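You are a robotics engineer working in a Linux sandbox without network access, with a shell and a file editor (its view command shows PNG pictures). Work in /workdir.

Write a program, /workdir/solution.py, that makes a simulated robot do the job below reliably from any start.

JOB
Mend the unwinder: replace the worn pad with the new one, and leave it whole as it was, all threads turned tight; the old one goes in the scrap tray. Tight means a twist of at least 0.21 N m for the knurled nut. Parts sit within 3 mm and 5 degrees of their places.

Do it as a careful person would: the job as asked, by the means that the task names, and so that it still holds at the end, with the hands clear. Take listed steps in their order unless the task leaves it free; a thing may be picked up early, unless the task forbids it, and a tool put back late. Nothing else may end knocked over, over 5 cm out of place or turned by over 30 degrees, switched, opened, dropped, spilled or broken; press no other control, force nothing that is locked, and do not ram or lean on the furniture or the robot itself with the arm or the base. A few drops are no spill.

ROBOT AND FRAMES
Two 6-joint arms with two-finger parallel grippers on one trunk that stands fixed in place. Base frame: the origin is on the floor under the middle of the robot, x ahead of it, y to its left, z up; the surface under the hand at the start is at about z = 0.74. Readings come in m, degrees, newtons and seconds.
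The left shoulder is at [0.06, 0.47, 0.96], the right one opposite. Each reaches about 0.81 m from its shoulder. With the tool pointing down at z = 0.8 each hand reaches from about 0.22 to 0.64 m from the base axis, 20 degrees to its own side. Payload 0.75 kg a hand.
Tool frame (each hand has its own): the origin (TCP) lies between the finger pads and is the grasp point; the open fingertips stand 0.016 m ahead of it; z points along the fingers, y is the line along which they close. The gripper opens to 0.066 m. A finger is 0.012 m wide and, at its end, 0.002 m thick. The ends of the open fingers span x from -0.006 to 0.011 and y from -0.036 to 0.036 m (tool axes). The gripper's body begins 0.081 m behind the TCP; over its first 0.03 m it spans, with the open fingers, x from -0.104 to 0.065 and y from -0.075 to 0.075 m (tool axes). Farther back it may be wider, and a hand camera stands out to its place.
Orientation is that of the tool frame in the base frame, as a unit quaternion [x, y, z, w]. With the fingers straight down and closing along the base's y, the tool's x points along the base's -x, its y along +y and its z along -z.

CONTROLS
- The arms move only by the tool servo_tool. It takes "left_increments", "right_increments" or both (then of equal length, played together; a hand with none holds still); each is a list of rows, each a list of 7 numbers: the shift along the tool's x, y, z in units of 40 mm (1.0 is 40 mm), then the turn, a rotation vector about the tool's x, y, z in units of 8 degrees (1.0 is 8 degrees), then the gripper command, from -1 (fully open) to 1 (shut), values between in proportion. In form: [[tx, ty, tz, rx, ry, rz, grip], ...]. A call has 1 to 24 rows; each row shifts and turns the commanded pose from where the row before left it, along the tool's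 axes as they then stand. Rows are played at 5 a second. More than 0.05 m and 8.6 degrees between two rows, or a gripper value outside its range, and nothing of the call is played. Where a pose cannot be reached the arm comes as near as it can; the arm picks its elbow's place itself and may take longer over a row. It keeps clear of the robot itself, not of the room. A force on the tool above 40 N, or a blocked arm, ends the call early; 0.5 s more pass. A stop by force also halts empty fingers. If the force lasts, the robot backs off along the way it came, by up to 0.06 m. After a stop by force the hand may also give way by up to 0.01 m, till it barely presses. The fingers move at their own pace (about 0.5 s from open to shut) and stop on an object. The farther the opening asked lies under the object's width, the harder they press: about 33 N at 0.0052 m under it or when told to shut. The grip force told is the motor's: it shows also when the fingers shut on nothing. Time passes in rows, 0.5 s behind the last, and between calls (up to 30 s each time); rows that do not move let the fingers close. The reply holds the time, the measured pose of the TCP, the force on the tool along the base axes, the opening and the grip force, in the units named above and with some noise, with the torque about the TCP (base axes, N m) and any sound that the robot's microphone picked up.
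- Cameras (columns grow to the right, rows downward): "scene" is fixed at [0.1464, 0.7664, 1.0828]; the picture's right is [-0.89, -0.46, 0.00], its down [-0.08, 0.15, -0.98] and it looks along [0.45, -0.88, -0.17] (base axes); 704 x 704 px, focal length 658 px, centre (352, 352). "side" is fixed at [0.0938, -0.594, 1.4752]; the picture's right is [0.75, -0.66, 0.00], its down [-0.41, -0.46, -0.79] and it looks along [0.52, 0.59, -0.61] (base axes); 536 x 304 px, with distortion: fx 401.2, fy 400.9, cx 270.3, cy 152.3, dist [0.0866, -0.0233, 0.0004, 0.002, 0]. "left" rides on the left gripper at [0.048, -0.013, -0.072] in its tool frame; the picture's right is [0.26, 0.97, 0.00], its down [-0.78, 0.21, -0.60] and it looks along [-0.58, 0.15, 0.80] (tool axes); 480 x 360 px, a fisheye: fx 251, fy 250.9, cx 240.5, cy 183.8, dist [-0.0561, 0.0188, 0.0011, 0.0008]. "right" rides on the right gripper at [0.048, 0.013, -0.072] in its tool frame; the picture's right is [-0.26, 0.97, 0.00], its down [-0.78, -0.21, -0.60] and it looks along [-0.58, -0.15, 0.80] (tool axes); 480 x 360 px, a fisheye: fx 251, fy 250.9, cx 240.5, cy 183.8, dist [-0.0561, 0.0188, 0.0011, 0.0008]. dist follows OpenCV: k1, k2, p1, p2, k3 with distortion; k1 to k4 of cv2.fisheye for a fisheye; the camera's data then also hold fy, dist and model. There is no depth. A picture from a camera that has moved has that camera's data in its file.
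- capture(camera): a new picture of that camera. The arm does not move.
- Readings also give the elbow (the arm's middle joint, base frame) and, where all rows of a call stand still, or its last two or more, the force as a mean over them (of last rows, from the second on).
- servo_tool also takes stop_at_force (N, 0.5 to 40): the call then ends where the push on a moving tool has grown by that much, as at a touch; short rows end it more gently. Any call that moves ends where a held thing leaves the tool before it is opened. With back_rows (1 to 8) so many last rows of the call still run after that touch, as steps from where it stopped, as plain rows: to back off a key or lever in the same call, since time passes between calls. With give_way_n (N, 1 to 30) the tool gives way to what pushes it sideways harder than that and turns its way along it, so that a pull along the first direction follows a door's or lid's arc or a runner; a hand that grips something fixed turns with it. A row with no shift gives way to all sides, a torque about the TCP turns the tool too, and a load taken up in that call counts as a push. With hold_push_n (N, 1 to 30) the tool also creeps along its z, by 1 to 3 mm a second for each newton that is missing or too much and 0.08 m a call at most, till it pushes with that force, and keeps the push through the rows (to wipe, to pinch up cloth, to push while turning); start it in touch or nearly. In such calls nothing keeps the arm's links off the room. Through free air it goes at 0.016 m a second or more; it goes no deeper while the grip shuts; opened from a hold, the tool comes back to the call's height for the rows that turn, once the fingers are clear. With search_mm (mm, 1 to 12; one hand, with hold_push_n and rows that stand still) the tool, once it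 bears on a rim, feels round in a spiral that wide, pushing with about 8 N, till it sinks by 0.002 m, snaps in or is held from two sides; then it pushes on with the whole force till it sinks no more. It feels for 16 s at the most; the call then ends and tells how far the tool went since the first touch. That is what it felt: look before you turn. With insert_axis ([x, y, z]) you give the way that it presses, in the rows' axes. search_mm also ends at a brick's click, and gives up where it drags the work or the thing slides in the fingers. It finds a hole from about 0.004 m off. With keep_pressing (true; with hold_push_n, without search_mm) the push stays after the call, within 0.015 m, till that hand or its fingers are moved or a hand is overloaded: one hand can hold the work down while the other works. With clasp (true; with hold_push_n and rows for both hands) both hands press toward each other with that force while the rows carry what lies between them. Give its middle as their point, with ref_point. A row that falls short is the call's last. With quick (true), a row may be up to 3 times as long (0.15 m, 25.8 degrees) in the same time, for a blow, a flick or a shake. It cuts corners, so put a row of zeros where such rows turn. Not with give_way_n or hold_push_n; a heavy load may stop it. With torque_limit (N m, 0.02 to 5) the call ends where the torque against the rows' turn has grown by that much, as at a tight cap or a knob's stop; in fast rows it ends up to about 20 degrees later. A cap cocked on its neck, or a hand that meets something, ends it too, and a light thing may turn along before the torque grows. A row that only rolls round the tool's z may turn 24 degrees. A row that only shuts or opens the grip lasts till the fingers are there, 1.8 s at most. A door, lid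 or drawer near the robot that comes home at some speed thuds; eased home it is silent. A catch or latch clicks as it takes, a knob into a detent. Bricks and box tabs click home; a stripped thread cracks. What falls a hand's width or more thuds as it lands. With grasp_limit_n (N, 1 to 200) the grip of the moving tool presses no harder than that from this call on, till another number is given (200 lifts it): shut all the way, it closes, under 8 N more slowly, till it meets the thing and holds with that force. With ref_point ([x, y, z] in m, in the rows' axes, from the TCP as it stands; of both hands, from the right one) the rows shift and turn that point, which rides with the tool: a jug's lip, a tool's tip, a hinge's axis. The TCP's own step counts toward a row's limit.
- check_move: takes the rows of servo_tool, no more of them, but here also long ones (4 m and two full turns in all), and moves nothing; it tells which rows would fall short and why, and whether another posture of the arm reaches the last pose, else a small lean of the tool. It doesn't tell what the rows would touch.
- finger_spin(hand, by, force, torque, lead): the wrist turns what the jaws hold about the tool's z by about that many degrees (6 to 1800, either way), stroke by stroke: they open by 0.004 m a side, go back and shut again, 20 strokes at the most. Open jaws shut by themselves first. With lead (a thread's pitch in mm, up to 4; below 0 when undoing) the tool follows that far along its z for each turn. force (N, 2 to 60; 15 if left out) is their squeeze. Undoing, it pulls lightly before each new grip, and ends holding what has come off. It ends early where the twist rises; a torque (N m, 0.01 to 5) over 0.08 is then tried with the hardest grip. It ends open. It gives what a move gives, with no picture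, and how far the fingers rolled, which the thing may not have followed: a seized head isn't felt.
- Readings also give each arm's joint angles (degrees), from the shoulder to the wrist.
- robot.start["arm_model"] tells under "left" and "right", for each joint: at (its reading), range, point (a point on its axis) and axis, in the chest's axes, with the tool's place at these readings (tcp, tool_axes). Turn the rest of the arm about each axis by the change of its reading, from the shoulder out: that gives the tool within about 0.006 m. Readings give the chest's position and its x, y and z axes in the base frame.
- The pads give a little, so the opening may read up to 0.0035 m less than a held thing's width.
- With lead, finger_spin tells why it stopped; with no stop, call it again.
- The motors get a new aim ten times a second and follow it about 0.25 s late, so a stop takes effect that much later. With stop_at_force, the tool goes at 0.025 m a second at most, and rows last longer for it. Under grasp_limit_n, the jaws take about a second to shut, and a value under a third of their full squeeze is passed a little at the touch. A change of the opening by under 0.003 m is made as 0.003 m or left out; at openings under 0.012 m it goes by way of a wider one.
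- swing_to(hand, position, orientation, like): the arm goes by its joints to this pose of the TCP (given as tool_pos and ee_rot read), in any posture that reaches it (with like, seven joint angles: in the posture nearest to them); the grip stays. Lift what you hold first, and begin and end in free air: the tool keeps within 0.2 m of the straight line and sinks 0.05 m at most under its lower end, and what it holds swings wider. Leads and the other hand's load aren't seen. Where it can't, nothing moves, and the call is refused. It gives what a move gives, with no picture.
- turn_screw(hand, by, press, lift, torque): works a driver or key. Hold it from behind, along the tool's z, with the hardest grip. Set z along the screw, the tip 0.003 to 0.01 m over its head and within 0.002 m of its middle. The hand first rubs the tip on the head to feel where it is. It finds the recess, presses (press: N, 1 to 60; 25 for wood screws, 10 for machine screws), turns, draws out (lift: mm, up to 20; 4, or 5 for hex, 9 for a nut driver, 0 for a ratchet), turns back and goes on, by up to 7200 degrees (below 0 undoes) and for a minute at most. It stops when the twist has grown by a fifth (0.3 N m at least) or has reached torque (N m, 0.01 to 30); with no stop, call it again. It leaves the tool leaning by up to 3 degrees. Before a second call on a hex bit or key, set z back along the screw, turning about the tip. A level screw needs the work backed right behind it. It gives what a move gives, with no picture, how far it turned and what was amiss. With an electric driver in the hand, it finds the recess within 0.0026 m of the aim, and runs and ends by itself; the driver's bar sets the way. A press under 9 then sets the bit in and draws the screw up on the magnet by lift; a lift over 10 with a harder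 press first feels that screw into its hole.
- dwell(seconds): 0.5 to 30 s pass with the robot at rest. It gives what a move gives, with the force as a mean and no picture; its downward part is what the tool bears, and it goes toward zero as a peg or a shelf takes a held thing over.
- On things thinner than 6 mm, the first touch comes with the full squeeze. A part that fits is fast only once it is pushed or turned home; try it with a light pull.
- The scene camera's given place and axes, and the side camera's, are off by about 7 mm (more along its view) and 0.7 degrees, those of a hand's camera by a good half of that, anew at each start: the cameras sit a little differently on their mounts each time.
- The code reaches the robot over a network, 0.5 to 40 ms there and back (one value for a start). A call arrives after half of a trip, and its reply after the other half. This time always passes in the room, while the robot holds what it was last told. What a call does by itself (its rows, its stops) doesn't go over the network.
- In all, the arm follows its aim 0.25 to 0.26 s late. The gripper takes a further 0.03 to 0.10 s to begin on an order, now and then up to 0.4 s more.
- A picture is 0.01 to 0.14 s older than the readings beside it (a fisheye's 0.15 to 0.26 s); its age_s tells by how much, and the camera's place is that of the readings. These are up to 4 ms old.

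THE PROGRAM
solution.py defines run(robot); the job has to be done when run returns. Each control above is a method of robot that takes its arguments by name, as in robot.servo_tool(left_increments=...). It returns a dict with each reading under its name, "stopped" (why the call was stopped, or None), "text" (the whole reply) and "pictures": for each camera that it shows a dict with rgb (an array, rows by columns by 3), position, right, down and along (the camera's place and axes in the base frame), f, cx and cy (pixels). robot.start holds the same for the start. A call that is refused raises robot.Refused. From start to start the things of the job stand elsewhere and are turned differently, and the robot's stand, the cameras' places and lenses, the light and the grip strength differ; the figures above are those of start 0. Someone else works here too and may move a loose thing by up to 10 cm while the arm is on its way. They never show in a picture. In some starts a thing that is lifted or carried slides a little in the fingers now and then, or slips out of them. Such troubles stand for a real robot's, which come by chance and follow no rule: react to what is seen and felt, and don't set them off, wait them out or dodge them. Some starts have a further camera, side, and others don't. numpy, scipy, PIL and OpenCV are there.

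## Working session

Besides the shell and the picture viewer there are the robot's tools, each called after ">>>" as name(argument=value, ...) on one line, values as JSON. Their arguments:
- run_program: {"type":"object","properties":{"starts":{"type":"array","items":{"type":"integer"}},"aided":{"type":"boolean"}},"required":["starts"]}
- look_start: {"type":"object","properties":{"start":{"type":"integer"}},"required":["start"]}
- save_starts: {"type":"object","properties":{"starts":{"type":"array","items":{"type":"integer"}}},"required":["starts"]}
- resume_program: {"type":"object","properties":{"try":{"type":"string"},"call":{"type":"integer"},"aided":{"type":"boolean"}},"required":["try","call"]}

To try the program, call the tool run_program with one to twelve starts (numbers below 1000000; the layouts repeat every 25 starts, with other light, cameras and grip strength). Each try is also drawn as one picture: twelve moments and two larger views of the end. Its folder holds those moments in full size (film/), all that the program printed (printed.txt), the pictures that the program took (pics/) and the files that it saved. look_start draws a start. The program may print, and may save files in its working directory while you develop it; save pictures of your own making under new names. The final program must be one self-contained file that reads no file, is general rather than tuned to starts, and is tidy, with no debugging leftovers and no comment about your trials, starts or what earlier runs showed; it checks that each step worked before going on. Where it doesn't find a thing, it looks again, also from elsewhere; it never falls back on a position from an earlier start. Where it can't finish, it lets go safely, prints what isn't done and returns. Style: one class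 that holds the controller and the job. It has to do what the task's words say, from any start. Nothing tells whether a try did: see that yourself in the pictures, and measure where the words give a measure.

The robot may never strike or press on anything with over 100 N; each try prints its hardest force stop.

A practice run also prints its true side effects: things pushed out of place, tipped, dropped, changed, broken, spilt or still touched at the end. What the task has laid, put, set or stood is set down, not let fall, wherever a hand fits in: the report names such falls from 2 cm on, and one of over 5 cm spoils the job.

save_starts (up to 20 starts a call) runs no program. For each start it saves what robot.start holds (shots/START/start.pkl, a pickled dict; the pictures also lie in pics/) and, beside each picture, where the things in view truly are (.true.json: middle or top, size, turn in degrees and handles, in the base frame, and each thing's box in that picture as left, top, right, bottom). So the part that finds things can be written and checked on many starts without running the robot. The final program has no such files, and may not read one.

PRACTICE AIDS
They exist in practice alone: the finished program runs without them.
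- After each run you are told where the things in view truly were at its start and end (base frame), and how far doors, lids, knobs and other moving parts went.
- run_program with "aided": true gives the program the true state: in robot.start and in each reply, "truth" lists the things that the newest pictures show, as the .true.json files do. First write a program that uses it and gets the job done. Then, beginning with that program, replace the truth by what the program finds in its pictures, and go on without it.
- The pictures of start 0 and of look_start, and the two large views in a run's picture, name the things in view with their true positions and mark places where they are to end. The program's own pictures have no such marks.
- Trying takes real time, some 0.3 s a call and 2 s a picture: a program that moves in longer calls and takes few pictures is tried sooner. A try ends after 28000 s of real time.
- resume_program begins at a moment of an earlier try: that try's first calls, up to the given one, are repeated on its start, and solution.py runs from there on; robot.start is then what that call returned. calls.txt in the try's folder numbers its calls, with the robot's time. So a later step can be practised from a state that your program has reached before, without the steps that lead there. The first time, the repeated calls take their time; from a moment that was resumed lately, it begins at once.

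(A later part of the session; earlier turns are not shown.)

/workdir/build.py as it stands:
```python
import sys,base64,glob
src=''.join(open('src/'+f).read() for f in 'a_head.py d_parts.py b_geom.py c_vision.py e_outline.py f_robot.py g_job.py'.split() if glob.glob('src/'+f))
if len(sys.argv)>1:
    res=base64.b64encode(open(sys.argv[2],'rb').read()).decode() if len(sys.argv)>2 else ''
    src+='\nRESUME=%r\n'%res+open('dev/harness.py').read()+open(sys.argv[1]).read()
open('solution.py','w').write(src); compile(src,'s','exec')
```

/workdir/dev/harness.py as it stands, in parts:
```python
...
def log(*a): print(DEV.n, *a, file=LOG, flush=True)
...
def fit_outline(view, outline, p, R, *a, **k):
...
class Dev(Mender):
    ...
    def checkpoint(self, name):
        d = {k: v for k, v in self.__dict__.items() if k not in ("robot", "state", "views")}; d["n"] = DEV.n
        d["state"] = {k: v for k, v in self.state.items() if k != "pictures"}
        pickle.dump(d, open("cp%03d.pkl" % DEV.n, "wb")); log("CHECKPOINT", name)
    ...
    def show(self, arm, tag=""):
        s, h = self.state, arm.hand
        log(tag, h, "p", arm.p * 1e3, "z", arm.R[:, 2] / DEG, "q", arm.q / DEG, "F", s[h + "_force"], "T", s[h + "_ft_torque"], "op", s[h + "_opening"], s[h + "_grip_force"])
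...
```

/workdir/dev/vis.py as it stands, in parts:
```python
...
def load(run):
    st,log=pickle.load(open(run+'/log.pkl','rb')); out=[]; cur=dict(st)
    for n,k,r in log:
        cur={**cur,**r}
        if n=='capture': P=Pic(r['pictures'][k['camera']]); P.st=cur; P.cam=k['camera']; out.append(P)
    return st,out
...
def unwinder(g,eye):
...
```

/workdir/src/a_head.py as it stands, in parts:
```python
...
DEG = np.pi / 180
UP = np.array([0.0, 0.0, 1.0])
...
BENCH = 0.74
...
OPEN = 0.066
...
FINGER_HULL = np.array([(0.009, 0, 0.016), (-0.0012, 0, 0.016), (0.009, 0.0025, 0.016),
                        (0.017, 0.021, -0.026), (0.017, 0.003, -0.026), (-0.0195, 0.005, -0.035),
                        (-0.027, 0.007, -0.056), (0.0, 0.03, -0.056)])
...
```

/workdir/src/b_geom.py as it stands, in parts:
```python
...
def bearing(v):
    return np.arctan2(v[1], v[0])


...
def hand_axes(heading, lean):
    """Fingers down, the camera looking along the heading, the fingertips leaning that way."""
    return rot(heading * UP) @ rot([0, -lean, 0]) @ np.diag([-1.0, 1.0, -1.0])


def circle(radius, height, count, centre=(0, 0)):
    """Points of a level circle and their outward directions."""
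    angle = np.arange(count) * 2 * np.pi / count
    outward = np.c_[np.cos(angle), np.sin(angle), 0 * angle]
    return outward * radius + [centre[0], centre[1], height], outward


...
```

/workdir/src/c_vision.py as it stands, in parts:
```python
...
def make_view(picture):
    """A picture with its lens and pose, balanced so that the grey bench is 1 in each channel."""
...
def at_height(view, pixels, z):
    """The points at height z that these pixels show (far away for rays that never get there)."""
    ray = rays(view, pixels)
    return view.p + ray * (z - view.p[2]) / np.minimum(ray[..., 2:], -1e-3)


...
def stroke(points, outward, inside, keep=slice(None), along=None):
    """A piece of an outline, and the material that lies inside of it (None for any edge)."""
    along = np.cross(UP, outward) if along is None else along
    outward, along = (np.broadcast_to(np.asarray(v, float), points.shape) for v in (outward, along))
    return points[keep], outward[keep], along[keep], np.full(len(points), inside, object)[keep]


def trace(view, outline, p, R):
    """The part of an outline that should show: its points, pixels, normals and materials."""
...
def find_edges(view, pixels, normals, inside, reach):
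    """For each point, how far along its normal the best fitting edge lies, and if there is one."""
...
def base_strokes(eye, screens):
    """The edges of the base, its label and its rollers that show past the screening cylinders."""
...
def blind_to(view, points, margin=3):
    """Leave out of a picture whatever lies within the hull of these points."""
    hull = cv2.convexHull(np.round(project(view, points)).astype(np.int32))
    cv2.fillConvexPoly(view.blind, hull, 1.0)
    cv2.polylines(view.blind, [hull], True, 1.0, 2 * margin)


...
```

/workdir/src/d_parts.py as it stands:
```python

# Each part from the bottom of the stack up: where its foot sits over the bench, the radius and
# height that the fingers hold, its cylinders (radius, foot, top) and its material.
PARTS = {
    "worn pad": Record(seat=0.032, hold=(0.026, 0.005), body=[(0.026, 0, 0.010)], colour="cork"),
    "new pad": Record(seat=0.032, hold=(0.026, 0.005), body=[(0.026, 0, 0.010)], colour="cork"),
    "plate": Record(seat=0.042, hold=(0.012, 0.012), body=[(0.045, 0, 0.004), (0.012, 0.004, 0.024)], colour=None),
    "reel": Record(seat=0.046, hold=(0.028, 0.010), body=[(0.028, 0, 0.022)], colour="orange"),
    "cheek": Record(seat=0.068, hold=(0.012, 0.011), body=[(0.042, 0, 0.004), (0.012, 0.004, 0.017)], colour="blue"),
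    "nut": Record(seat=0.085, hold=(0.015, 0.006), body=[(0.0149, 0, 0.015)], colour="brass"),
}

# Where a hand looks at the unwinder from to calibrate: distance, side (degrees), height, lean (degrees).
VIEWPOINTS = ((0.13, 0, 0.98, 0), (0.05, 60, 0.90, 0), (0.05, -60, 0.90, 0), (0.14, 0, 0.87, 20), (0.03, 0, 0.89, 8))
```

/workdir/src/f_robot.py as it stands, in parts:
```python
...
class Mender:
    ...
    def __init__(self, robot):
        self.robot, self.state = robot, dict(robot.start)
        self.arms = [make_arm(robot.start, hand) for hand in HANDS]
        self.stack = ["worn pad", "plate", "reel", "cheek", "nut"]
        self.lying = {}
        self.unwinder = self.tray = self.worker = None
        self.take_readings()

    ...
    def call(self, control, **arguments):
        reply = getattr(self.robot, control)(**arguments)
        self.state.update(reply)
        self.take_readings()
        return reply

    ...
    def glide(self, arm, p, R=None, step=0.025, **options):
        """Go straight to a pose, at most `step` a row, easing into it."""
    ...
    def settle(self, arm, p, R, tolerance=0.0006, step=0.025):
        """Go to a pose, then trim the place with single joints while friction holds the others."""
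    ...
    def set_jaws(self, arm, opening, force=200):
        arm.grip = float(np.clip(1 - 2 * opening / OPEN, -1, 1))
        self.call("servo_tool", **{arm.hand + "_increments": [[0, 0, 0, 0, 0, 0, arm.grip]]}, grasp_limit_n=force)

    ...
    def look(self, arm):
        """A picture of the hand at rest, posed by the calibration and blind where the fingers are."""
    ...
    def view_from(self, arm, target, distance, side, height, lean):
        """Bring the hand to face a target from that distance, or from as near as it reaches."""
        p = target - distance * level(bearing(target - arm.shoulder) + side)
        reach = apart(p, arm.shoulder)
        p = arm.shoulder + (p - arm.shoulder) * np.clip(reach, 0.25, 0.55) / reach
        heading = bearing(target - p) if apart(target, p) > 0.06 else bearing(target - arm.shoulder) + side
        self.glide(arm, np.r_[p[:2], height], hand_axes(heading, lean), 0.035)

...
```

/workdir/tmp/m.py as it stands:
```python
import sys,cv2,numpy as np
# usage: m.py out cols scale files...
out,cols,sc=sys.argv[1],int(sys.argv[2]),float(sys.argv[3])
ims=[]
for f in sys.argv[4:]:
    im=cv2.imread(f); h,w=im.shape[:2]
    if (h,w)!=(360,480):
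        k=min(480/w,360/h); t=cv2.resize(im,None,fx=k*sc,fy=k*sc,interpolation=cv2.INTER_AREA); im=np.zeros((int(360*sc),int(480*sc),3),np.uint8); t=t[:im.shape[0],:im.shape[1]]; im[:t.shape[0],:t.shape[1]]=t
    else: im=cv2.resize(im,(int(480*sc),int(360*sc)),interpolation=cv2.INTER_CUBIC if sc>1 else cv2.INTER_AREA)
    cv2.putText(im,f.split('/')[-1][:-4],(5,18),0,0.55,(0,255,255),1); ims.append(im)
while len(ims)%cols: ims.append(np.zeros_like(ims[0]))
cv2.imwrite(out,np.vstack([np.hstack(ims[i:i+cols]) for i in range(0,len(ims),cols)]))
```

View /workdir/tmp/a.png

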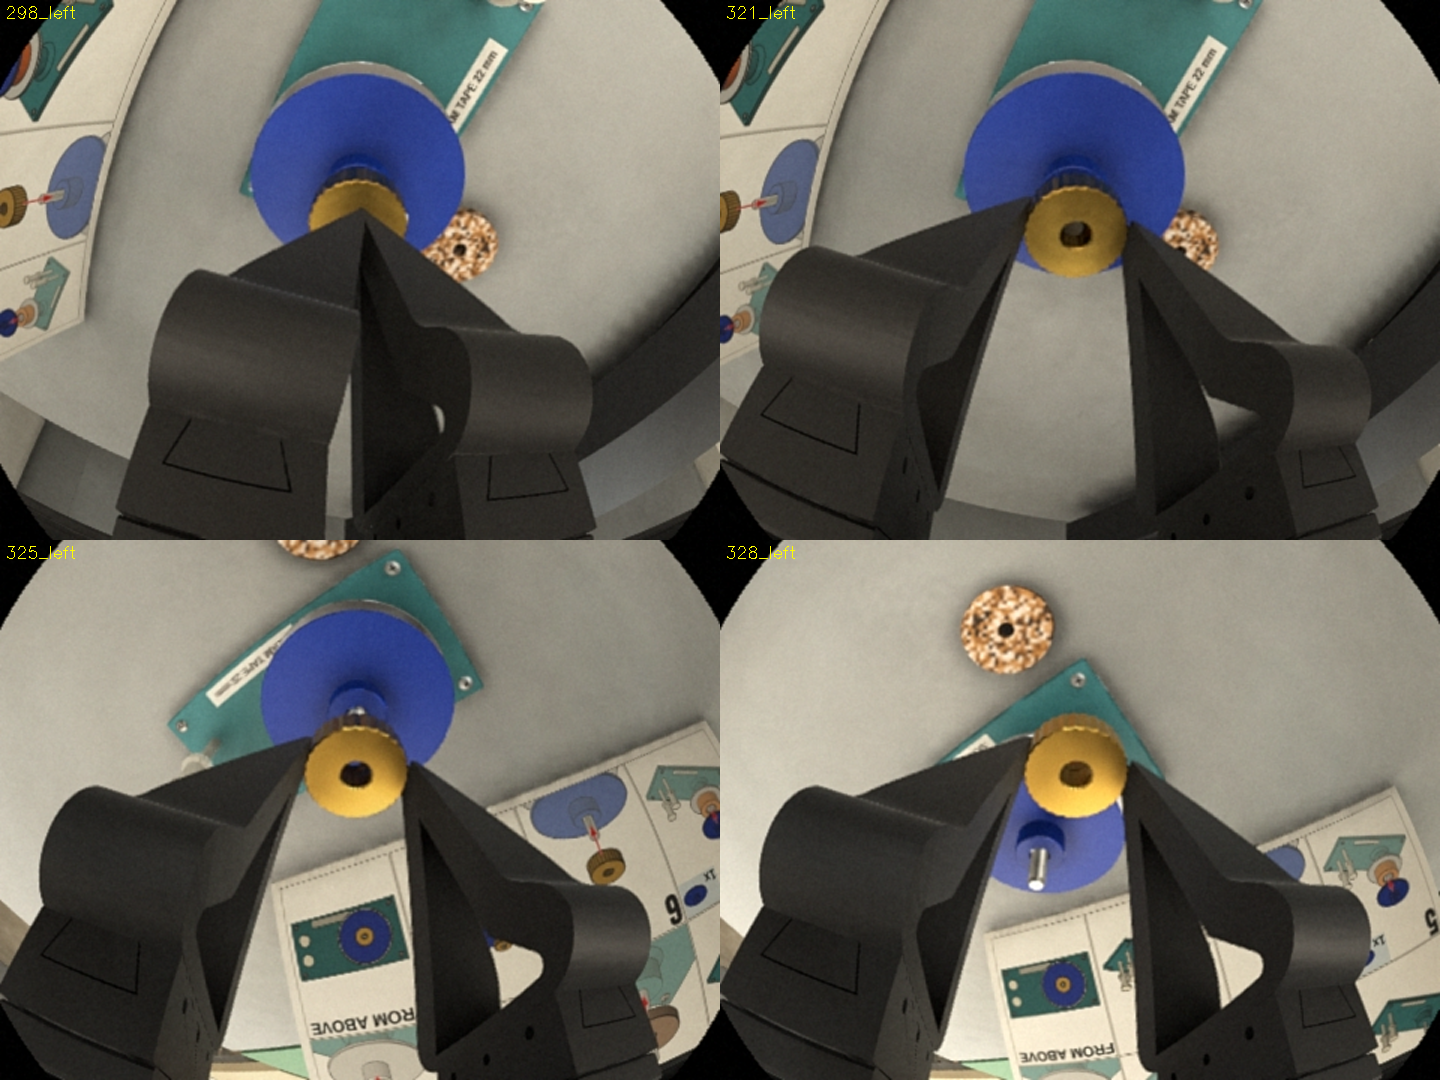

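```bash
cd /workdir; cat > dev/e8.py <<'E'
G=np.array([0.0035,0,0.016])
def run(robot):
    m=Dev(robot); w=m.worker
    c=m.unwinder[0]; h=bearing(c-w.shoulder); R=hand_axes(h,0)
    def put(p,R,below):
        m.glide(w,np.r_[p[:2],w.p[2]],R); m.settle(w,p+0.012*UP,R,0.002)
        m.glide(w,p-0.006*UP,R,0.004); m.show(w,'down'); log('above expected',(w.p-p)*1e3)
        m.set_jaws(w,min(OPEN,w.opening+0.016)); m.glide(w,w.p+0.04*UP); m.set_jaws(w,OPEN); m.look(w)
        m.glide(w,np.r_[w.p[:2],0.89])
    put(np.array([0.30,0.07,0.74+0.028]),R,0)
    m.checkpoint('nut down')
    R=hand_axes(h,12*DEG)
    for name,tip,spot in (('cheek',0.8145,(0.30,0.20)),('reel',0.7925,(0.40,0.28)),('plate',0.792,(0.48,0.38)),('worn pad',0.774,(0.29,0.32))):
        seat=BENCH+PARTS[name].seat
        m.view_from(w,c,0.09,0,0.88,10*DEG); m.look(w)
        p=np.r_[c[:2],tip]-R@G
        m.settle(w,np.r_[p[:2],0.868],R); v=m.look(w)
        f=fit_outline(v,lambda eye:base_strokes(eye,[(0,0,.047,.03,.07)]),*m.unwinder,0.003,0.3*DEG)
        p=np.r_[f.p[:2],tip]-R@G
        m.settle(w,p,R,step=0.01); m.look(w)
        m.set_jaws(w,0,15); off=w.p[2]-seat; m.checkpoint('holding '+name)
        m.glide(w,np.r_[w.p[:2],0.855+off],R,0.008); m.show(w,'up'); m.look(w)
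        m.call('capture',camera='scene')
        m.stack.remove(name) if name in m.stack else None
        put(np.array([*spot,BENCH+off]),hand_axes(bearing(np.r_[spot,0]-w.shoulder),12*DEG),0)
        m.checkpoint('parked '+name)
    m.view_from(w,c,0.09,0,0.88,10*DEG); m.look(w);  m.view_from(w,c,0.03,0,0.87,10*DEG); m.look(w)
    m.checkpoint('bare')
E
python3 build.py dev/e8.py runs/009_start8/cp285.pkl
```

```text
(no output)
```

>>> resume_program(try="009_start8", call=285, aided=true)

```text
start 8: the program ran to its end; ended at 551 s after 128 calls; force stops 1, the hardest at 49 N; side effects: none; picture: runs/010_start8/film.png
truly, at the start (base frame, m): new pad middle [0.39, 0.127, 0.745], turned 53.0 degrees; reel plate middle [0.483, 0.104, 0.794], turned -82.0 degrees; bonding tape reel middle [0.483, 0.104, 0.797], turned -82.0 degrees; reel cheek middle [0.483, 0.104, 0.816], turned -82.0 degrees; knurled nut middle [0.483, 0.104, 0.832], turned -82.0 degrees; scrap tray top [0.551, -0.24, 0.743], turned -82.0 degrees; scrap tray middle [0.551, -0.24, 0.751], turned -82.0 degrees
truly, at the end (base frame, m): new pad middle [0.39, 0.127, 0.745], turned 53.0 degrees; reel plate middle [0.488, 0.377, 0.752], turned -57.0 degrees; bonding tape reel middle [0.406, 0.272, 0.751], turned -74.0 degrees; reel cheek middle [0.306, 0.196, 0.748], turned -94.0 degrees; knurled nut middle [0.297, 0.065, 0.747], turned -145.0 degrees; worn pad middle [0.293, 0.315, 0.745], turned -76.0 degrees; scrap tray top [0.551, -0.24, 0.743], turned -82.0 degrees; leaflet middle [0.713, 0.162, 0.873], turned -91.0 degrees; scrap tray middle [0.551, -0.24, 0.751], turned -82.0 degrees
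```

```bash
cd /workdir; cat $(ls -d runs/* | tail -1)/log.txt | grep -v glide | cut -c1-330; ls $(ls -d runs/* | tail -1)/pics | grep png
```

```text
288 settle True calls 2 err [ 1.09 -0.3  -1.28] [-0.42 -0.22  0.15]
289 down left p [300.82  69.21 767.83] z [  0.25  -0.43 -57.29] q [60.4  39.1  90.06 -2.53 50.14 16.57] F [-4.3, 5.5, 11.2] T [-0.02, 0.05, 0.03] op 0.0285 18.9
289 above expected [ 0.82 -0.79 -0.17]
290 jaws left p [299.47  71.41 761.53] z [ -0.16   0.21 -57.3 ] q [60.4  39.87 90.05 -2.51 50.13 16.42] F [-3.3, 5.6, 2.5] T [-0.12, -0.03, 0.03] op 0.0444 0.1
292 jaws left p [298.61  72.42 802.57] z [ -0.06   0.38 -57.29] q [60.5  34.97 89.8  -2.73 55.42 16.64] F [0.8, -1.0, -6.2] T [-0.16, -0.13, -0.05] op 0.0659 0.0
294   truth new pad [0.39, 0.127, 0.745] t0 y53.0; reel plate [0.483, 0.104, 0.794] t0 y-82.0; bonding tape reel [0.483, 0.104, 0.797] t0 y-82.0; reel cheek [0.483, 0.104, 0.816] t0 y-82.0; knurled nut [0.297, 0.065, 0.747] t0 y-145.0
295 CHECKPOINT nut down
298   truth new pad [0.39, 0.127, 0.745] t0 y53.0; reel plate [0.483, 0.104, 0.794] t0 y-82.0; bonding tape reel [0.483, 0.104, 0.797] t0 y-82.0; reel cheek [0.483, 0.104, 0.816] t0 y-82.0; knurled nut [0.297, 0.065, 0.747] t0 y-145.0
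301 settle True calls 3 err [-0.48 -0.05 -0.61] [ 0.39  0.16 -0.06]
303   truth new pad [0.39, 0.127, 0.745] t0 y53.0; reel plate [0.483, 0.104, 0.794] t0 y-82.0; bonding tape reel [0.483, 0.104, 0.797] t0 y-82.0; reel cheek [0.483, 0.104, 0.816] t0 y-82.0; knurled nut [0.297, 0.065, 0.747] t0 y-145.0
303   fit v303_0.jpg run n 80 share 1.00 p [485.78 108.13 739.34] moved [-0.17  0.47  0.26] [-0.06  0.   -0.01]
305 settle True calls 2 err [-0.05 -0.51 -0.11] [-0.01 -0.05  0.  ]
307   truth new pad [0.39, 0.127, 0.745] t0 y53.0; reel plate [0.483, 0.104, 0.794] t0 y-82.0; bonding tape reel [0.483, 0.104, 0.797] t0 y-82.0; reel cheek [0.483, 0.104, 0.816] t0 y-82.0; knurled nut [0.297, 0.065, 0.747] t0 y-145.0
308 jaws left p [486.76 107.54 830.75] z [  9.4   -7.77 -55.98] q [41.82 41.76 71.91 -2.8  53.93 -1.9 ] F [-4.1, 2.3, 4.4] T [-0.19, 0.01, 0.03] op 0.0226 15.4
308 CHECKPOINT holding cheek
309 up left p [484.52 108.84 874.27] z [  8.49  -7.48 -56.17] q [41.73 38.51 68.91 -2.32 61.1  -2.52] F [1.2, -1.6, -6.4] T [-0.15, -0.18, -0.02] op 0.0226 15.3
311   truth new pad [0.39, 0.127, 0.745] t0 y53.0; reel plate [0.483, 0.104, 0.794] t0 y-82.0; bonding tape reel [0.483, 0.104, 0.797] t0 y-82.0; reel cheek [0.482, 0.106, 0.86] t1 y-85.0; knurled nut [0.297, 0.065, 0.747] t0 y-145.0
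314 settle True calls 1 err [-2.87  0.8  -2.63] [ 0.41  0.65 -0.31]
315 down left p [302.24 198.8  761.94] z [  8.37  -9.37 -55.9 ] q [ 49.63  22.67 126.78  -2.51  17.59  -1.92] F [-5.1, 5.3, 20.9] T [0.68, 0.08, 0.16] op 0.0226 16.0
315 above expected [ 2.24 -1.2  -0.81]
316 jaws left p [301.57 196.8  761.76] z [  8.66  -9.35 -55.86] q [ 50.1   22.77 126.68  -3.61  17.42  -0.61] F [-5.1, 4.1, 20.7] T [0.54, 0.0, 0.08] op 0.0381 0.0
318 jaws left p [300.66 199.32 799.56] z [  8.16  -9.46 -55.92] q [ 49.64  16.   126.69  -2.    24.49  -2.51] F [-1.0, 0.3, -6.0] T [0.02, -0.07, -0.05] op 0.0659 0.0
320   truth new pad [0.39, 0.127, 0.745] t0 y53.0; reel plate [0.483, 0.104, 0.794] t0 y-82.0; bonding tape reel [0.483, 0.104, 0.797] t0 y-82.0; reel cheek [0.306, 0.196, 0.748] t0 y-94.0; knurled nut [0.297, 0.065, 0.747] t0 y-145.0; worn pad [0.483, 0.104, 0.777] t0 y-82.0
321 CHECKPOINT parked cheek
324   truth new pad [0.39, 0.127, 0.745] t0 y53.0; reel plate [0.483, 0.104, 0.794] t0 y-82.0; bonding tape reel [0.483, 0.104, 0.797] t0 y-82.0; reel cheek [0.306, 0.196, 0.748] t0 y-94.0; knurled nut [0.297, 0.065, 0.747] t0 y-145.0
325 settle True calls 1 err [0.02 0.07 0.53] [ 0.39  0.13 -0.59]
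327   truth new pad [0.39, 0.127, 0.745] t0 y53.0; reel plate [0.483, 0.104, 0.794] t0 y-82.0; bonding tape reel [0.483, 0.104, 0.797] t0 y-82.0; reel cheek [0.306, 0.196, 0.748] t0 y-94.0; knurled nut [0.297, 0.065, 0.747] t0 y-145.0
327   fit v327_0.jpg run n 78 share 0.99 p [485.81 108.07 739.44] moved [-0.14  0.42  0.35] [-0.07 -0.01 -0.02]
332 settle True calls 5 err [ 0.4   0.28 -0.09] [0.04 0.36 0.52]
334   truth new pad [0.39, 0.127, 0.745] t0 y53.0; reel plate [0.483, 0.104, 0.794] t0 y-82.0; bonding tape reel [0.483, 0.104, 0.797] t0 y-82.0; reel cheek [0.306, 0.196, 0.748] t0 y-94.0; knurled nut [0.297, 0.065, 0.747] t0 y-145.0
335 jaws left p [485.4  108.05 806.63] z [  8.53  -7.62 -56.14] q [41.7  44.13 72.32 -2.18 51.9  -2.04] F [-1.3, 0.4, 0.8] T [0.12, 0.0, -0.03] op 0.0536 15.5
335 CHECKPOINT holding reel
336 up left p [484.73 110.08 874.09] z [  8.86  -7.28 -56.14] q [41.76 38.28 69.38 -2.8  60.71 -2.37] F [0.2, -1.4, -5.3] T [-0.08, -0.21, -0.01] op 0.0536 15.4
338   truth new pad [0.39, 0.127, 0.745] t0 y53.0; reel plate [0.484, 0.104, 0.794] t0 y-82.0; bonding tape reel [0.483, 0.106, 0.865] t0 y-83.0; reel cheek [0.306, 0.196, 0.748] t0 y-94.0; knurled nut [0.297, 0.065, 0.747] t0 y-145.0
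341 settle True calls 1 err [-1.88  1.91 -2.13] [0.42 0.31 0.08]
342 down left p [404.16 277.29 760.48] z [ 11.15  -6.46 -55.83] q [ 30.55  26.16 120.06  -1.9   20.51  -3.2 ] F [-4.6, 2.4, 17.8] T [0.17, 0.28, -0.03] op 0.0536 15.3
342 above expected [ 4.16 -2.71 -0.15]
343 jaws left p [403.36 276.53 759.  ] z [ 11.04  -6.44 -55.85] q [ 30.7   26.39 120.05  -1.92  20.4   -3.01] F [-3.0, 0.8, 15.4] T [0.65, 0.02, 0.2] op 0.0655 0.0
345 jaws left p [401.19 278.56 796.49] z [ 10.5   -5.99 -56.01] q [ 30.66  20.28 119.89  -2.31  27.44  -2.53] F [-0.6, 0.3, -6.3] T [-0.1, -0.22, -0.02] op 0.0655 0.1
347   truth new pad [0.39, 0.127, 0.745] t0 y53.0; reel plate [0.484, 0.104, 0.794] t0 y-82.0; bonding tape reel [0.406, 0.272, 0.751] t0 y-74.0; reel cheek [0.306, 0.196, 0.748] t0 y-94.0; knurled nut [0.297, 0.065, 0.747] t0 y-145.0
348 CHECKPOINT parked reel
351   truth new pad [0.39, 0.127, 0.745] t0 y53.0; reel plate [0.484, 0.104, 0.794] t0 y-82.0; bonding tape reel [0.406, 0.272, 0.751] t0 y-74.0; reel cheek [0.306, 0.196, 0.748] t0 y-94.0; knurled nut [0.297, 0.065, 0.747] t0 y-145.0
353 settle True calls 2 err [ 0.04 -0.12 -0.83] [ 0.35 -0.06 -0.08]
355   truth new pad [0.39, 0.127, 0.745] t0 y53.0; reel plate [0.484, 0.104, 0.794] t0 y-82.0; bonding tape reel [0.406, 0.272, 0.751] t0 y-74.0; reel cheek [0.306, 0.196, 0.748] t0 y-94.0; knurled nut [0.297, 0.065, 0.747] t0 y-145.0
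355   fit v355_0.jpg run n 78 share 1.00 p [485.62 107.83 739.22] moved [-0.33  0.18  0.13] [-0.05  0.01 -0.1 ]
357 settle True calls 2 err [ 0.04 -0.27 -0.12] [0.27 0.33 0.  ]
359   truth new pad [0.39, 0.127, 0.745] t0 y53.0; reel plate [0.484, 0.104, 0.794] t0 y-82.0; bonding tape reel [0.406, 0.272, 0.751] t0 y-74.0; reel cheek [0.306, 0.196, 0.748] t0 y-94.0; knurled nut [0.297, 0.065, 0.747] t0 y-145.0
360 jaws left p [485.35 108.34 806.98] z [  8.6   -7.34 -56.17] q [41.78 44.13 72.23 -2.54 52.12 -2.43] F [-5.0, 5.0, 1.7] T [-0.14, -0.24, -0.05] op 0.0237 12.2
360 CHECKPOINT holding plate
361 up left p [483.77 110.03 876.02] z [  8.77  -7.43 -56.13] q [41.77 37.99 69.52 -2.59 60.82 -2.29] F [2.5, -1.8, -5.6] T [-0.15, -0.1, -0.01] op 0.0233 15.5
363   truth new pad [0.39, 0.127, 0.745] t0 y53.0; reel plate [0.482, 0.106, 0.863] t0 y-84.0; bonding tape reel [0.406, 0.272, 0.751] t0 y-74.0; reel cheek [0.306, 0.196, 0.748] t0 y-94.0; knurled nut [0.297, 0.065, 0.747] t0 y-145.0
366 settle True calls 1 err [-1.55  1.5  -1.67] [0.4  0.53 0.04]
367 down left p [482.68 379.39 764.62] z [ 12.17  -2.58 -55.93] q [ 13.53  29.97 110.71  -2.6   26.53  -1.9 ] F [-6.8, 2.5, 12.9] T [0.11, 0.26, 0.0] op 0.0233 16.5
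367 above expected [ 2.68 -0.61 -0.36]
368 jaws left p [484.44 378.03 763.45] z [ 12.72  -2.74 -55.8 ] q [ 13.65  30.22 110.7   -2.57  25.72  -1.86] F [-3.6, 1.6, 6.4] T [-0.01, -0.17, 0.08] op 0.0392 0.1
370 jaws left p [481.27 378.29 801.97] z [ 11.85  -2.85 -55.98] q [ 13.56  24.65 110.38  -1.99  32.51  -2.71] F [2.7, -0.4, -5.0] T [0.04, 0.21, 0.03] op 0.0659 0.1
372   truth new pad [0.39, 0.127, 0.745] t0 y53.0; reel plate [0.488, 0.377, 0.752] t0 y-57.0; bonding tape reel [0.406, 0.272, 0.751] t0 y-74.0; reel cheek [0.306, 0.196, 0.748] t0 y-94.0; knurled nut [0.297, 0.065, 0.747] t0 y-145.0; worn pad [0.484, 0.104, 0.777] t0 y-83.0
373 CHECKPOINT parked plate
376   truth new pad [0.39, 0.127, 0.745] t0 y53.0; reel plate [0.488, 0.377, 0.752] t0 y-57.0; bonding tape reel [0.406, 0.272, 0.751] t0 y-74.0; reel cheek [0.306, 0.196, 0.748] t0 y-94.0; knurled nut [0.297, 0.065, 0.747] t0 y-145.0; worn pad [0.484, 0.104, 0.777] t0 y-83.0
380 settle True calls 4 err [ 0.25 -0.55  0.51] [ 0.45  0.03 -0.36]
382   truth new pad [0.39, 0.127, 0.745] t0 y53.0; reel plate [0.488, 0.377, 0.752] t0 y-57.0; bonding tape reel [0.406, 0.272, 0.751] t0 y-74.0; reel cheek [0.306, 0.196, 0.748] t0 y-94.0; knurled nut [0.297, 0.065, 0.747] t0 y-145.0; worn pad [0.484, 0.104, 0.777] t0 y-83.0
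382   fit v382_0.jpg run n 77 share 0.97 p [485.82 107.87 739.11] moved [-0.14  0.21  0.03] [-0.02 -0.01 -0.11]
389 settle True calls 7 err [-0.05  0.25 -1.03] [-0.1  -0.16  0.09]
391   truth new pad [0.39, 0.127, 0.745] t0 y53.0; reel plate [0.488, 0.377, 0.752] t0 y-57.0; bonding tape reel [0.406, 0.272, 0.751] t0 y-74.0; reel cheek [0.306, 0.196, 0.748] t0 y-94.0; knurled nut [0.297, 0.065, 0.747] t0 y-145.0; worn pad [0.484, 0.104, 0.777] t0 y-83.0
392 jaws left p [487.53 107.9  789.84] z [  9.59  -8.02 -55.91] q [41.71 45.48 73.47 -2.68 48.3  -1.88] F [0.9, -1.4, 0.4] T [-0.06, -0.03, 0.01] op 0.05 15.5
392 CHECKPOINT holding worn pad
393 up left p [485.36 108.02 872.81] z [  8.96  -7.6  -56.08] q [41.82 38.55 69.19 -2.6  60.33 -2.66] F [1.1, -1.2, -6.1] T [-0.09, -0.2, 0.01] op 0.0496 14.3
395   truth new pad [0.39, 0.127, 0.745] t0 y53.0; reel plate [0.488, 0.377, 0.752] t0 y-57.0; bonding tape reel [0.406, 0.272, 0.751] t0 y-74.0; reel cheek [0.306, 0.196, 0.748] t0 y-94.0; knurled nut [0.297, 0.065, 0.747] t0 y-145.0; worn pad [0.483, 0.105, 0.859] t1 y-85.0
400 settle True calls 3 err [-2.99  1.83 -3.55] [0.29 0.47 0.16]
401 servo_tool {} stopped stopped in row 5 (left hand): the force on the tool passed its limit at 49 N (the readings are from after the stop); the commanded pose is now the measured one | clock: 539.2 / left joints allow a turn about the tool's z of: [120.0, -180.0] / stops so far: 7, the hardest at 49 N / stopped in row 5 (left
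401 down left p [291.23 319.58 758.86] z [ 10.11  -6.63 -56.01] q [ 34.41  14.85 145.01  -2.1    7.62  -0.9 ] F [-1.2, -0.4, 2.8] T [0.03, -0.15, 0.11] op 0.0496 13.8
401 above expected [ 1.23 -0.42  1.02]
402 jaws left p [290.92 319.19 758.92] z [ 10.18  -6.51 -56.01] q [ 34.65  14.83 145.01  -3.48   7.64   0.42] F [-1.2, 0.0, -0.6] T [-0.08, -0.05, 0.03] op 0.0655 0.1
404 jaws left p [291.5  319.5  802.78] z [ 10.57  -7.18 -55.85] q [ 34.2    4.29 144.95  -1.48  17.62  -1.69] F [0.8, -0.8, -6.2] T [-0.14, -0.18, 0.0] op 0.0655 0.0
406   truth new pad [0.39, 0.127, 0.745] t0 y53.0; reel plate [0.488, 0.377, 0.752] t0 y-57.0; bonding tape reel [0.406, 0.272, 0.751] t0 y-74.0; reel cheek [0.306, 0.196, 0.748] t0 y-94.0; knurled nut [0.297, 0.065, 0.747] t0 y-145.0; worn pad [0.293, 0.315, 0.745] t0 y-76.0
407 CHECKPOINT parked worn pad
410   truth new pad [0.39, 0.127, 0.745] t0 y53.0; reel plate [0.488, 0.377, 0.752] t0 y-57.0; bonding tape reel [0.406, 0.272, 0.751] t0 y-74.0; reel cheek [0.306, 0.196, 0.748] t0 y-94.0; knurled nut [0.297, 0.065, 0.747] t0 y-145.0; worn pad [0.293, 0.315, 0.745] t0 y-76.0
413   truth new pad [0.39, 0.127, 0.745] t0 y53.0; reel plate [0.488, 0.377, 0.752] t0 y-57.0; bonding tape reel [0.406, 0.272, 0.751] t0 y-74.0; reel cheek [0.306, 0.196, 0.748] t0 y-94.0; knurled nut [0.297, 0.065, 0.747] t0 y-145.0; worn pad [0.293, 0.315, 0.745] t0 y-76.0
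413 CHECKPOINT bare
331_scene.png
340_left.png
344_left.png
349_left.png
354_left.png
358_left.png
359_scene.png
367_left.png
371_left.png
374_left.png
382_left.png
386_left.png
387_scene.png
395_left.png
399_left.png
403_left.png
407_left.png
412_left.png
413_scene.png
421_left.png
425_left.png
431_left.png
441_left.png
445_left.png
446_scene.png
456_left.png
460_left.png
463_left.png
```

```bash
cd /workdir; P=runs/010_start8/pics; python3 tmp/m.py tmp/a.png 4 1 $P/{340,349,354,358,367,374,382,386,395,403,407,412}_left.png; python3 tmp/m.py tmp/b.png 4 1 $P/{399,421,425,431,441,445,456,460,463,371,344}_left.png
```

```text
(no output)
```

View /workdir/tmp/a.png

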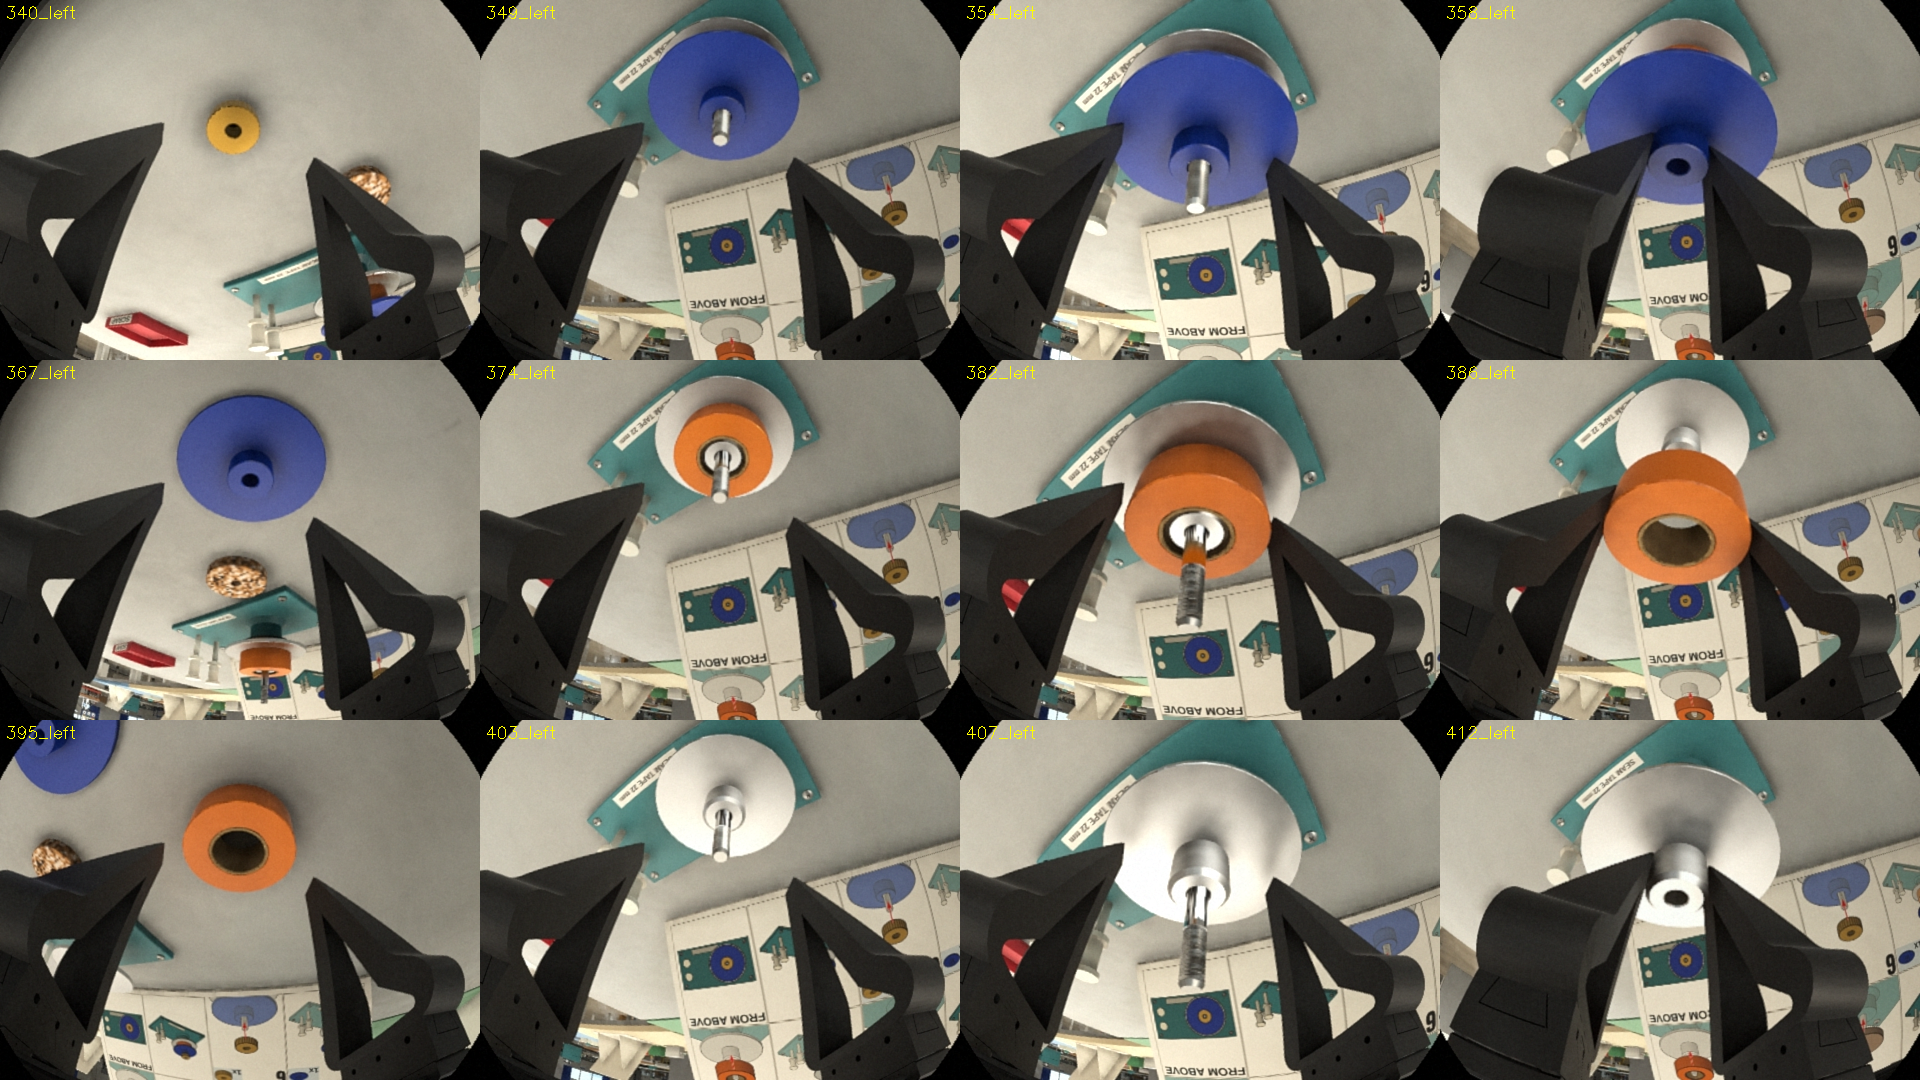

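View /workdir/tmp/b.png

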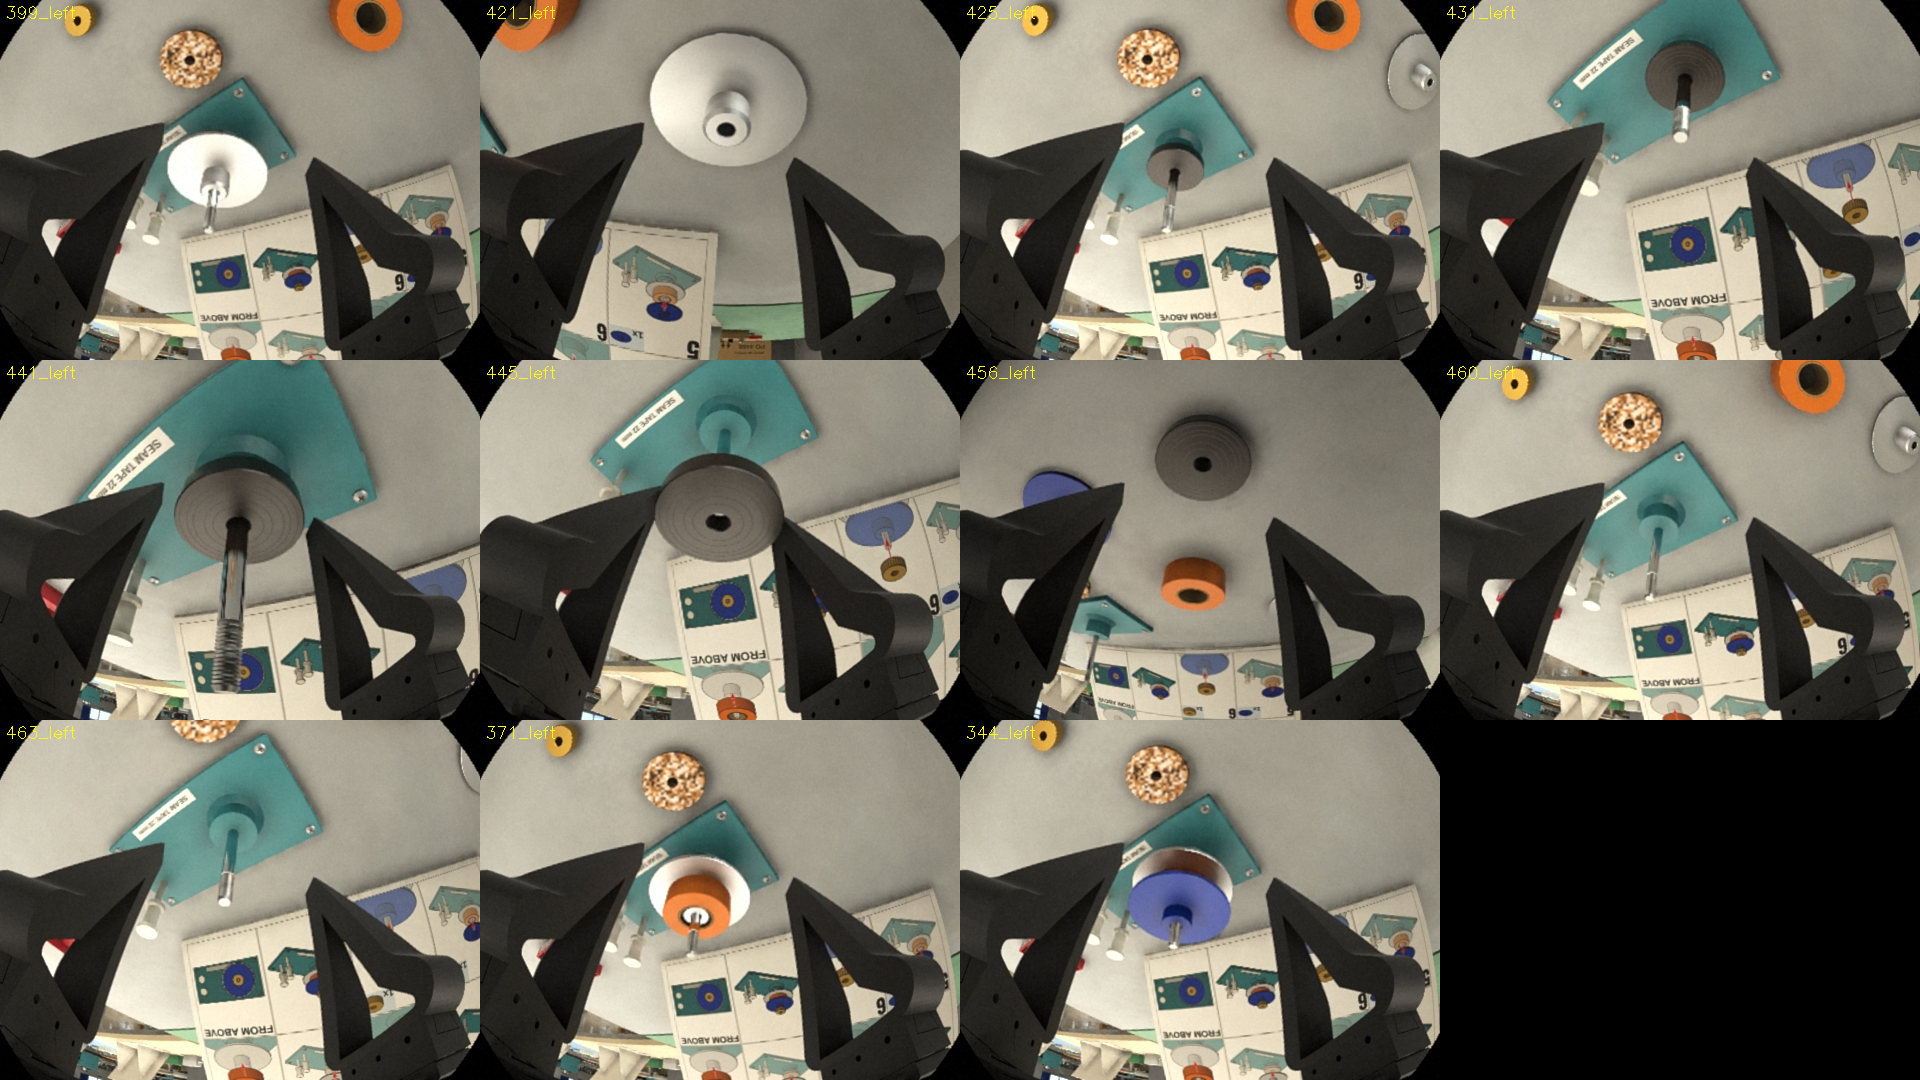

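```bash
cd /workdir; cat > tmp/off.py <<'E'
import glob,pickle,json,time,os
exec(''.join(open('/workdir/src/'+f).read() for f in ('a_head.py','d_parts.py','b_geom.py','c_vision.py','e_outline.py')))
np.set_printoptions(precision=2,suppress=True,linewidth=200)
def load_pic(f):
    j=json.load(open(f[:-4]+'.json')); j['rgb']=cv2.imread(f)[...,::-1]; return j
def load_views(run):
    V=pickle.load(open(run+'/views.pkl','rb')); F=[f for f in sorted(glob.glob(run+'/pics/*.png'),key=lambda f:int(os.path.basename(f).split('_')[0])) if f.endswith(('left.png','right.png')) and not os.path.basename(f).startswith('000_')]
    out={}
    for d,f in zip(V,F):
        pic=load_pic(f); v=make_view(pic); v.p,v.R=d['p'],d['R']; v.d=d; v.rgb=pic['rgb']; v.file=f
        for side in(-1,1): blind_to(v,d['tool'][0]+((FINGER_HULL+[0,d['opening']/2,0])*[1,side,1])@d['tool'][1].T)
        out[d['n']]=v
    return out
def truth(v,name):
    t=[t for t in v.d['truth'] or [] if t['name']==name]; return t[0] if t else None
def draw(v,items,scale=2):
    im=cv2.resize(np.ascontiguousarray(v.rgb[...,::-1]),None,fx=scale,fy=scale,interpolation=cv2.INTER_CUBIC)
    for ol,p,R in items:
        _,px,nr,ins=trace(v,ol,p,R)
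        if not len(px): continue
        off,found=find_edges(v,px,nr,ins,2)
        for u,o,f in zip(px,off,found): cv2.circle(im,tuple(np.round((u+.5)*scale-.5).astype(int)),1,(0,255,0) if f and abs(o)<1 else (0,0,255),-1)
    return im
E
cat > tmp/t2.py <<'E'
exec(open('tmp/off.py').read())
V=load_views('runs/010_start8'); print({n:os.path.basename(v.file) for n,v in V.items()})
c=np.array([.4857,.1079,0])
def meas(n,p,z,r0,reach=4,far=None,fixz=True):
    v=V[n]; x=np.array([p[0],p[1],r0])
    for it in range(5):
        pts,out=circle(x[2],z,72,x[:2]); keep=np.ones(72,bool) if far is None else (((v.p-pts)*out).sum(1)<0)==far
        ol=lambda eye:[stroke(pts,out,None,keep)]
        P,px,nr,ins=trace(v,ol,np.zeros(3),np.eye(3)); off,f=find_edges(v,px,nr,ins,reach if it<2 else 2)
        E=at_height(v,px+off[:,None]*nr,z)[f]
        x=least_squares(lambda x:np.hypot(*(E[:,:2]-x[:2]).T)-x[2],x,loss='cauchy',f_scale=0.0002).x
    e=np.hypot(*(E[:,:2]-x[:2]).T)-x[2]
    return (x*1e3).round(2),len(E),round(np.median(abs(e))*1e3,2)
def centre(n,uv,z): return at_height(V[n],np.array(uv,float),z)
for name,n,uv,z,rs in(('nut',294,(233,131),.755,(.015,.0045)),('cheek',320,(250,120),.757,(.012,.0045)),('cheek disc',320,(251,100),.744,(.042,)),('reel',347,(239,130),.762,(.028,.0155,.014)),('plate',372,(246,129),.764,(.0125,.0045)),('plate disc',372,(249,103),.744,(.045,)),('worn',406,(243,104),.75,(.026,.0045)),('new',410,(190,63),.75,(.026,.0045)),('new',351,(191,60),.75,(.026,.0045))):
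    for r in rs: print(name,r,meas(n,centre(n,uv,z),z,r))
print('pedestal',meas(413,c,.772,.019), meas(410,c,.772,.019))
for z in(.841,.842,.843,.844): print('tip',z,meas(413,c,z,.003,3),meas(303,c,z,.003,3),meas(382,c,z,.003,3))
for n,k in((294,'nut'),(320,'cheek'),(347,'reel'),(372,'plate'),(406,'worn'),(410,'new')):
    v=V[n]; u={'nut':(215,125),'cheek':(210,90),'reel':(200,120),'plate':(210,90),'worn':(215,100),'new':(175,55)}[k]; sl=np.s_[u[1]-5:u[1]+5,u[0]-5:u[0]+5]
    print(k,np.percentile(v.hue[sl],[10,50,90]),np.percentile(v.saturation[sl],[10,50,90])*100,np.percentile(v.light[sl],[10,50,90]))
im=[cv2.resize(V[n].rgb[y-50:y+50,x-50:x+50,::-1],None,fx=4,fy=4,interpolation=cv2.INTER_CUBIC) for n,x,y in((307,237,180),(391,230,295),(413,227,165),(311,238,165),(363,236,175),(395,238,160),(338,236,178),(359,235,170))]
cv2.imwrite('tmp/a.png',np.vstack([np.hstack(im[:4]),np.hstack(im[4:])]))
E
python3 tmp/t2.py
```

```text
{294: '340_left.png', 298: '344_left.png', 303: '349_left.png', 307: '354_left.png', 311: '358_left.png', 320: '367_left.png', 324: '371_left.png', 327: '374_left.png', 334: '382_left.png', 338: '386_left.png', 347: '395_left.png', 351: '399_left.png', 355: '403_left.png', 359: '407_left.png', 363: '412_left.png', 372: '421_left.png', 376: '425_left.png', 382: '431_left.png', 391: '441_left.png', 395: '445_left.png', 406: '456_left.png', 410: '460_left.png', 413: '463_left.png'}
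nut 0.015 (array([299.75,  69.84,  14.33]), 72, np.float64(0.06))
nut 0.0045 (array([299.59,  70.04,   4.46]), 72, np.float64(0.1))
cheek 0.012 (array([305.1 , 201.8 ,  11.47]), 69, np.float64(0.19))
cheek 0.0045 (array([305.13, 201.61,   4.34]), 72, np.float64(0.05))
cheek disc 0.042 (array([303.9 , 203.08,  43.25]), 65, np.float64(0.3))
reel 0.028 (array([404.85, 276.66,  27.91]), 72, np.float64(0.12))
reel 0.0155 (array([405.05, 276.52,  15.13]), 68, np.float64(0.06))
reel 0.014 (array([403.81, 277.14,  13.91]), 71, np.float64(0.2))
plate 0.0125 (array([484.95, 381.13,  12.2 ]), 71, np.float64(0.11))
plate 0.0045 (array([486.07, 381.02,   4.54]), 72, np.float64(0.07))
plate disc 0.045 (array([484.44, 382.18,  46.99]), 71, np.float64(0.33))
worn 0.026 (array([290.12, 319.55,  26.04]), 71, np.float64(0.06))
worn 0.0045 (array([290.63, 319.3 ,   4.81]), 72, np.float64(0.06))
new 0.026 (array([391.72, 131.09,  25.81]), 71, np.float64(0.32))
new 0.0045 (array([391.43, 130.8 ,   4.4 ]), 72, np.float64(0.06))
new 0.026 (array([391.33, 130.71,  25.77]), 71, np.float64(0.32))
new 0.0045 (array([391.34, 130.73,   4.24]), 72, np.float64(0.04))
pedestal (array([485.56, 108.37,  18.13]), 65, np.float64(0.09)) (array([485.27, 108.41,  18.15]), 66, np.float64(0.13))
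tip 0.841 (array([488.36, 106.45,   3.29]), 72, np.float64(0.07)) (array([485.81, 107.86,   3.26]), 60, np.float64(0.13)) (array([485.81, 107.72,   3.27]), 62, np.float64(0.31))
tip 0.842 (array([487.48, 107.02,   3.26]), 72, np.float64(0.07)) (array([486.11, 107.83,   4.1 ]), 65, np.float64(0.17)) (array([487.09, 107.45,   3.09]), 72, np.float64(0.04))
tip 0.843 (array([486.6 , 107.59,   3.22]), 72, np.float64(0.07)) (array([486.49, 107.68,   3.08]), 72, np.float64(0.02)) (array([486.42, 107.83,   3.05]), 72, np.float64(0.04))
tip 0.844 (array([485.72, 108.16,   3.19]), 72, np.float64(0.07)) (array([485.8 , 108.07,   3.05]), 72, np.float64(0.02)) (array([485.75, 108.21,   3.02]), 72, np.float64(0.04))
nut [-51.02 -50.79 -50.55] [21.65 21.97 22.13] [0.82 0.85 0.88]
cheek [120.86 121.09 121.46] [19.21 19.9  20.43] [0.65 0.66 0.68]
reel [-40.06 -39.89 -39.64] [24.67 24.94 25.21] [0.91 0.92 0.93]
plate [ 95.92 100.98 106.66] [0.64 0.73 0.8 ] [1.65 1.67 1.7 ]
worn [-40.14 -36.74 -32.24] [1.58 1.85 2.07] [0.55 0.57 0.58]
new [-44.38 -43.95 -42.87] [ 7.28 11.23 14.41] [0.56 0.87 1.04]
```

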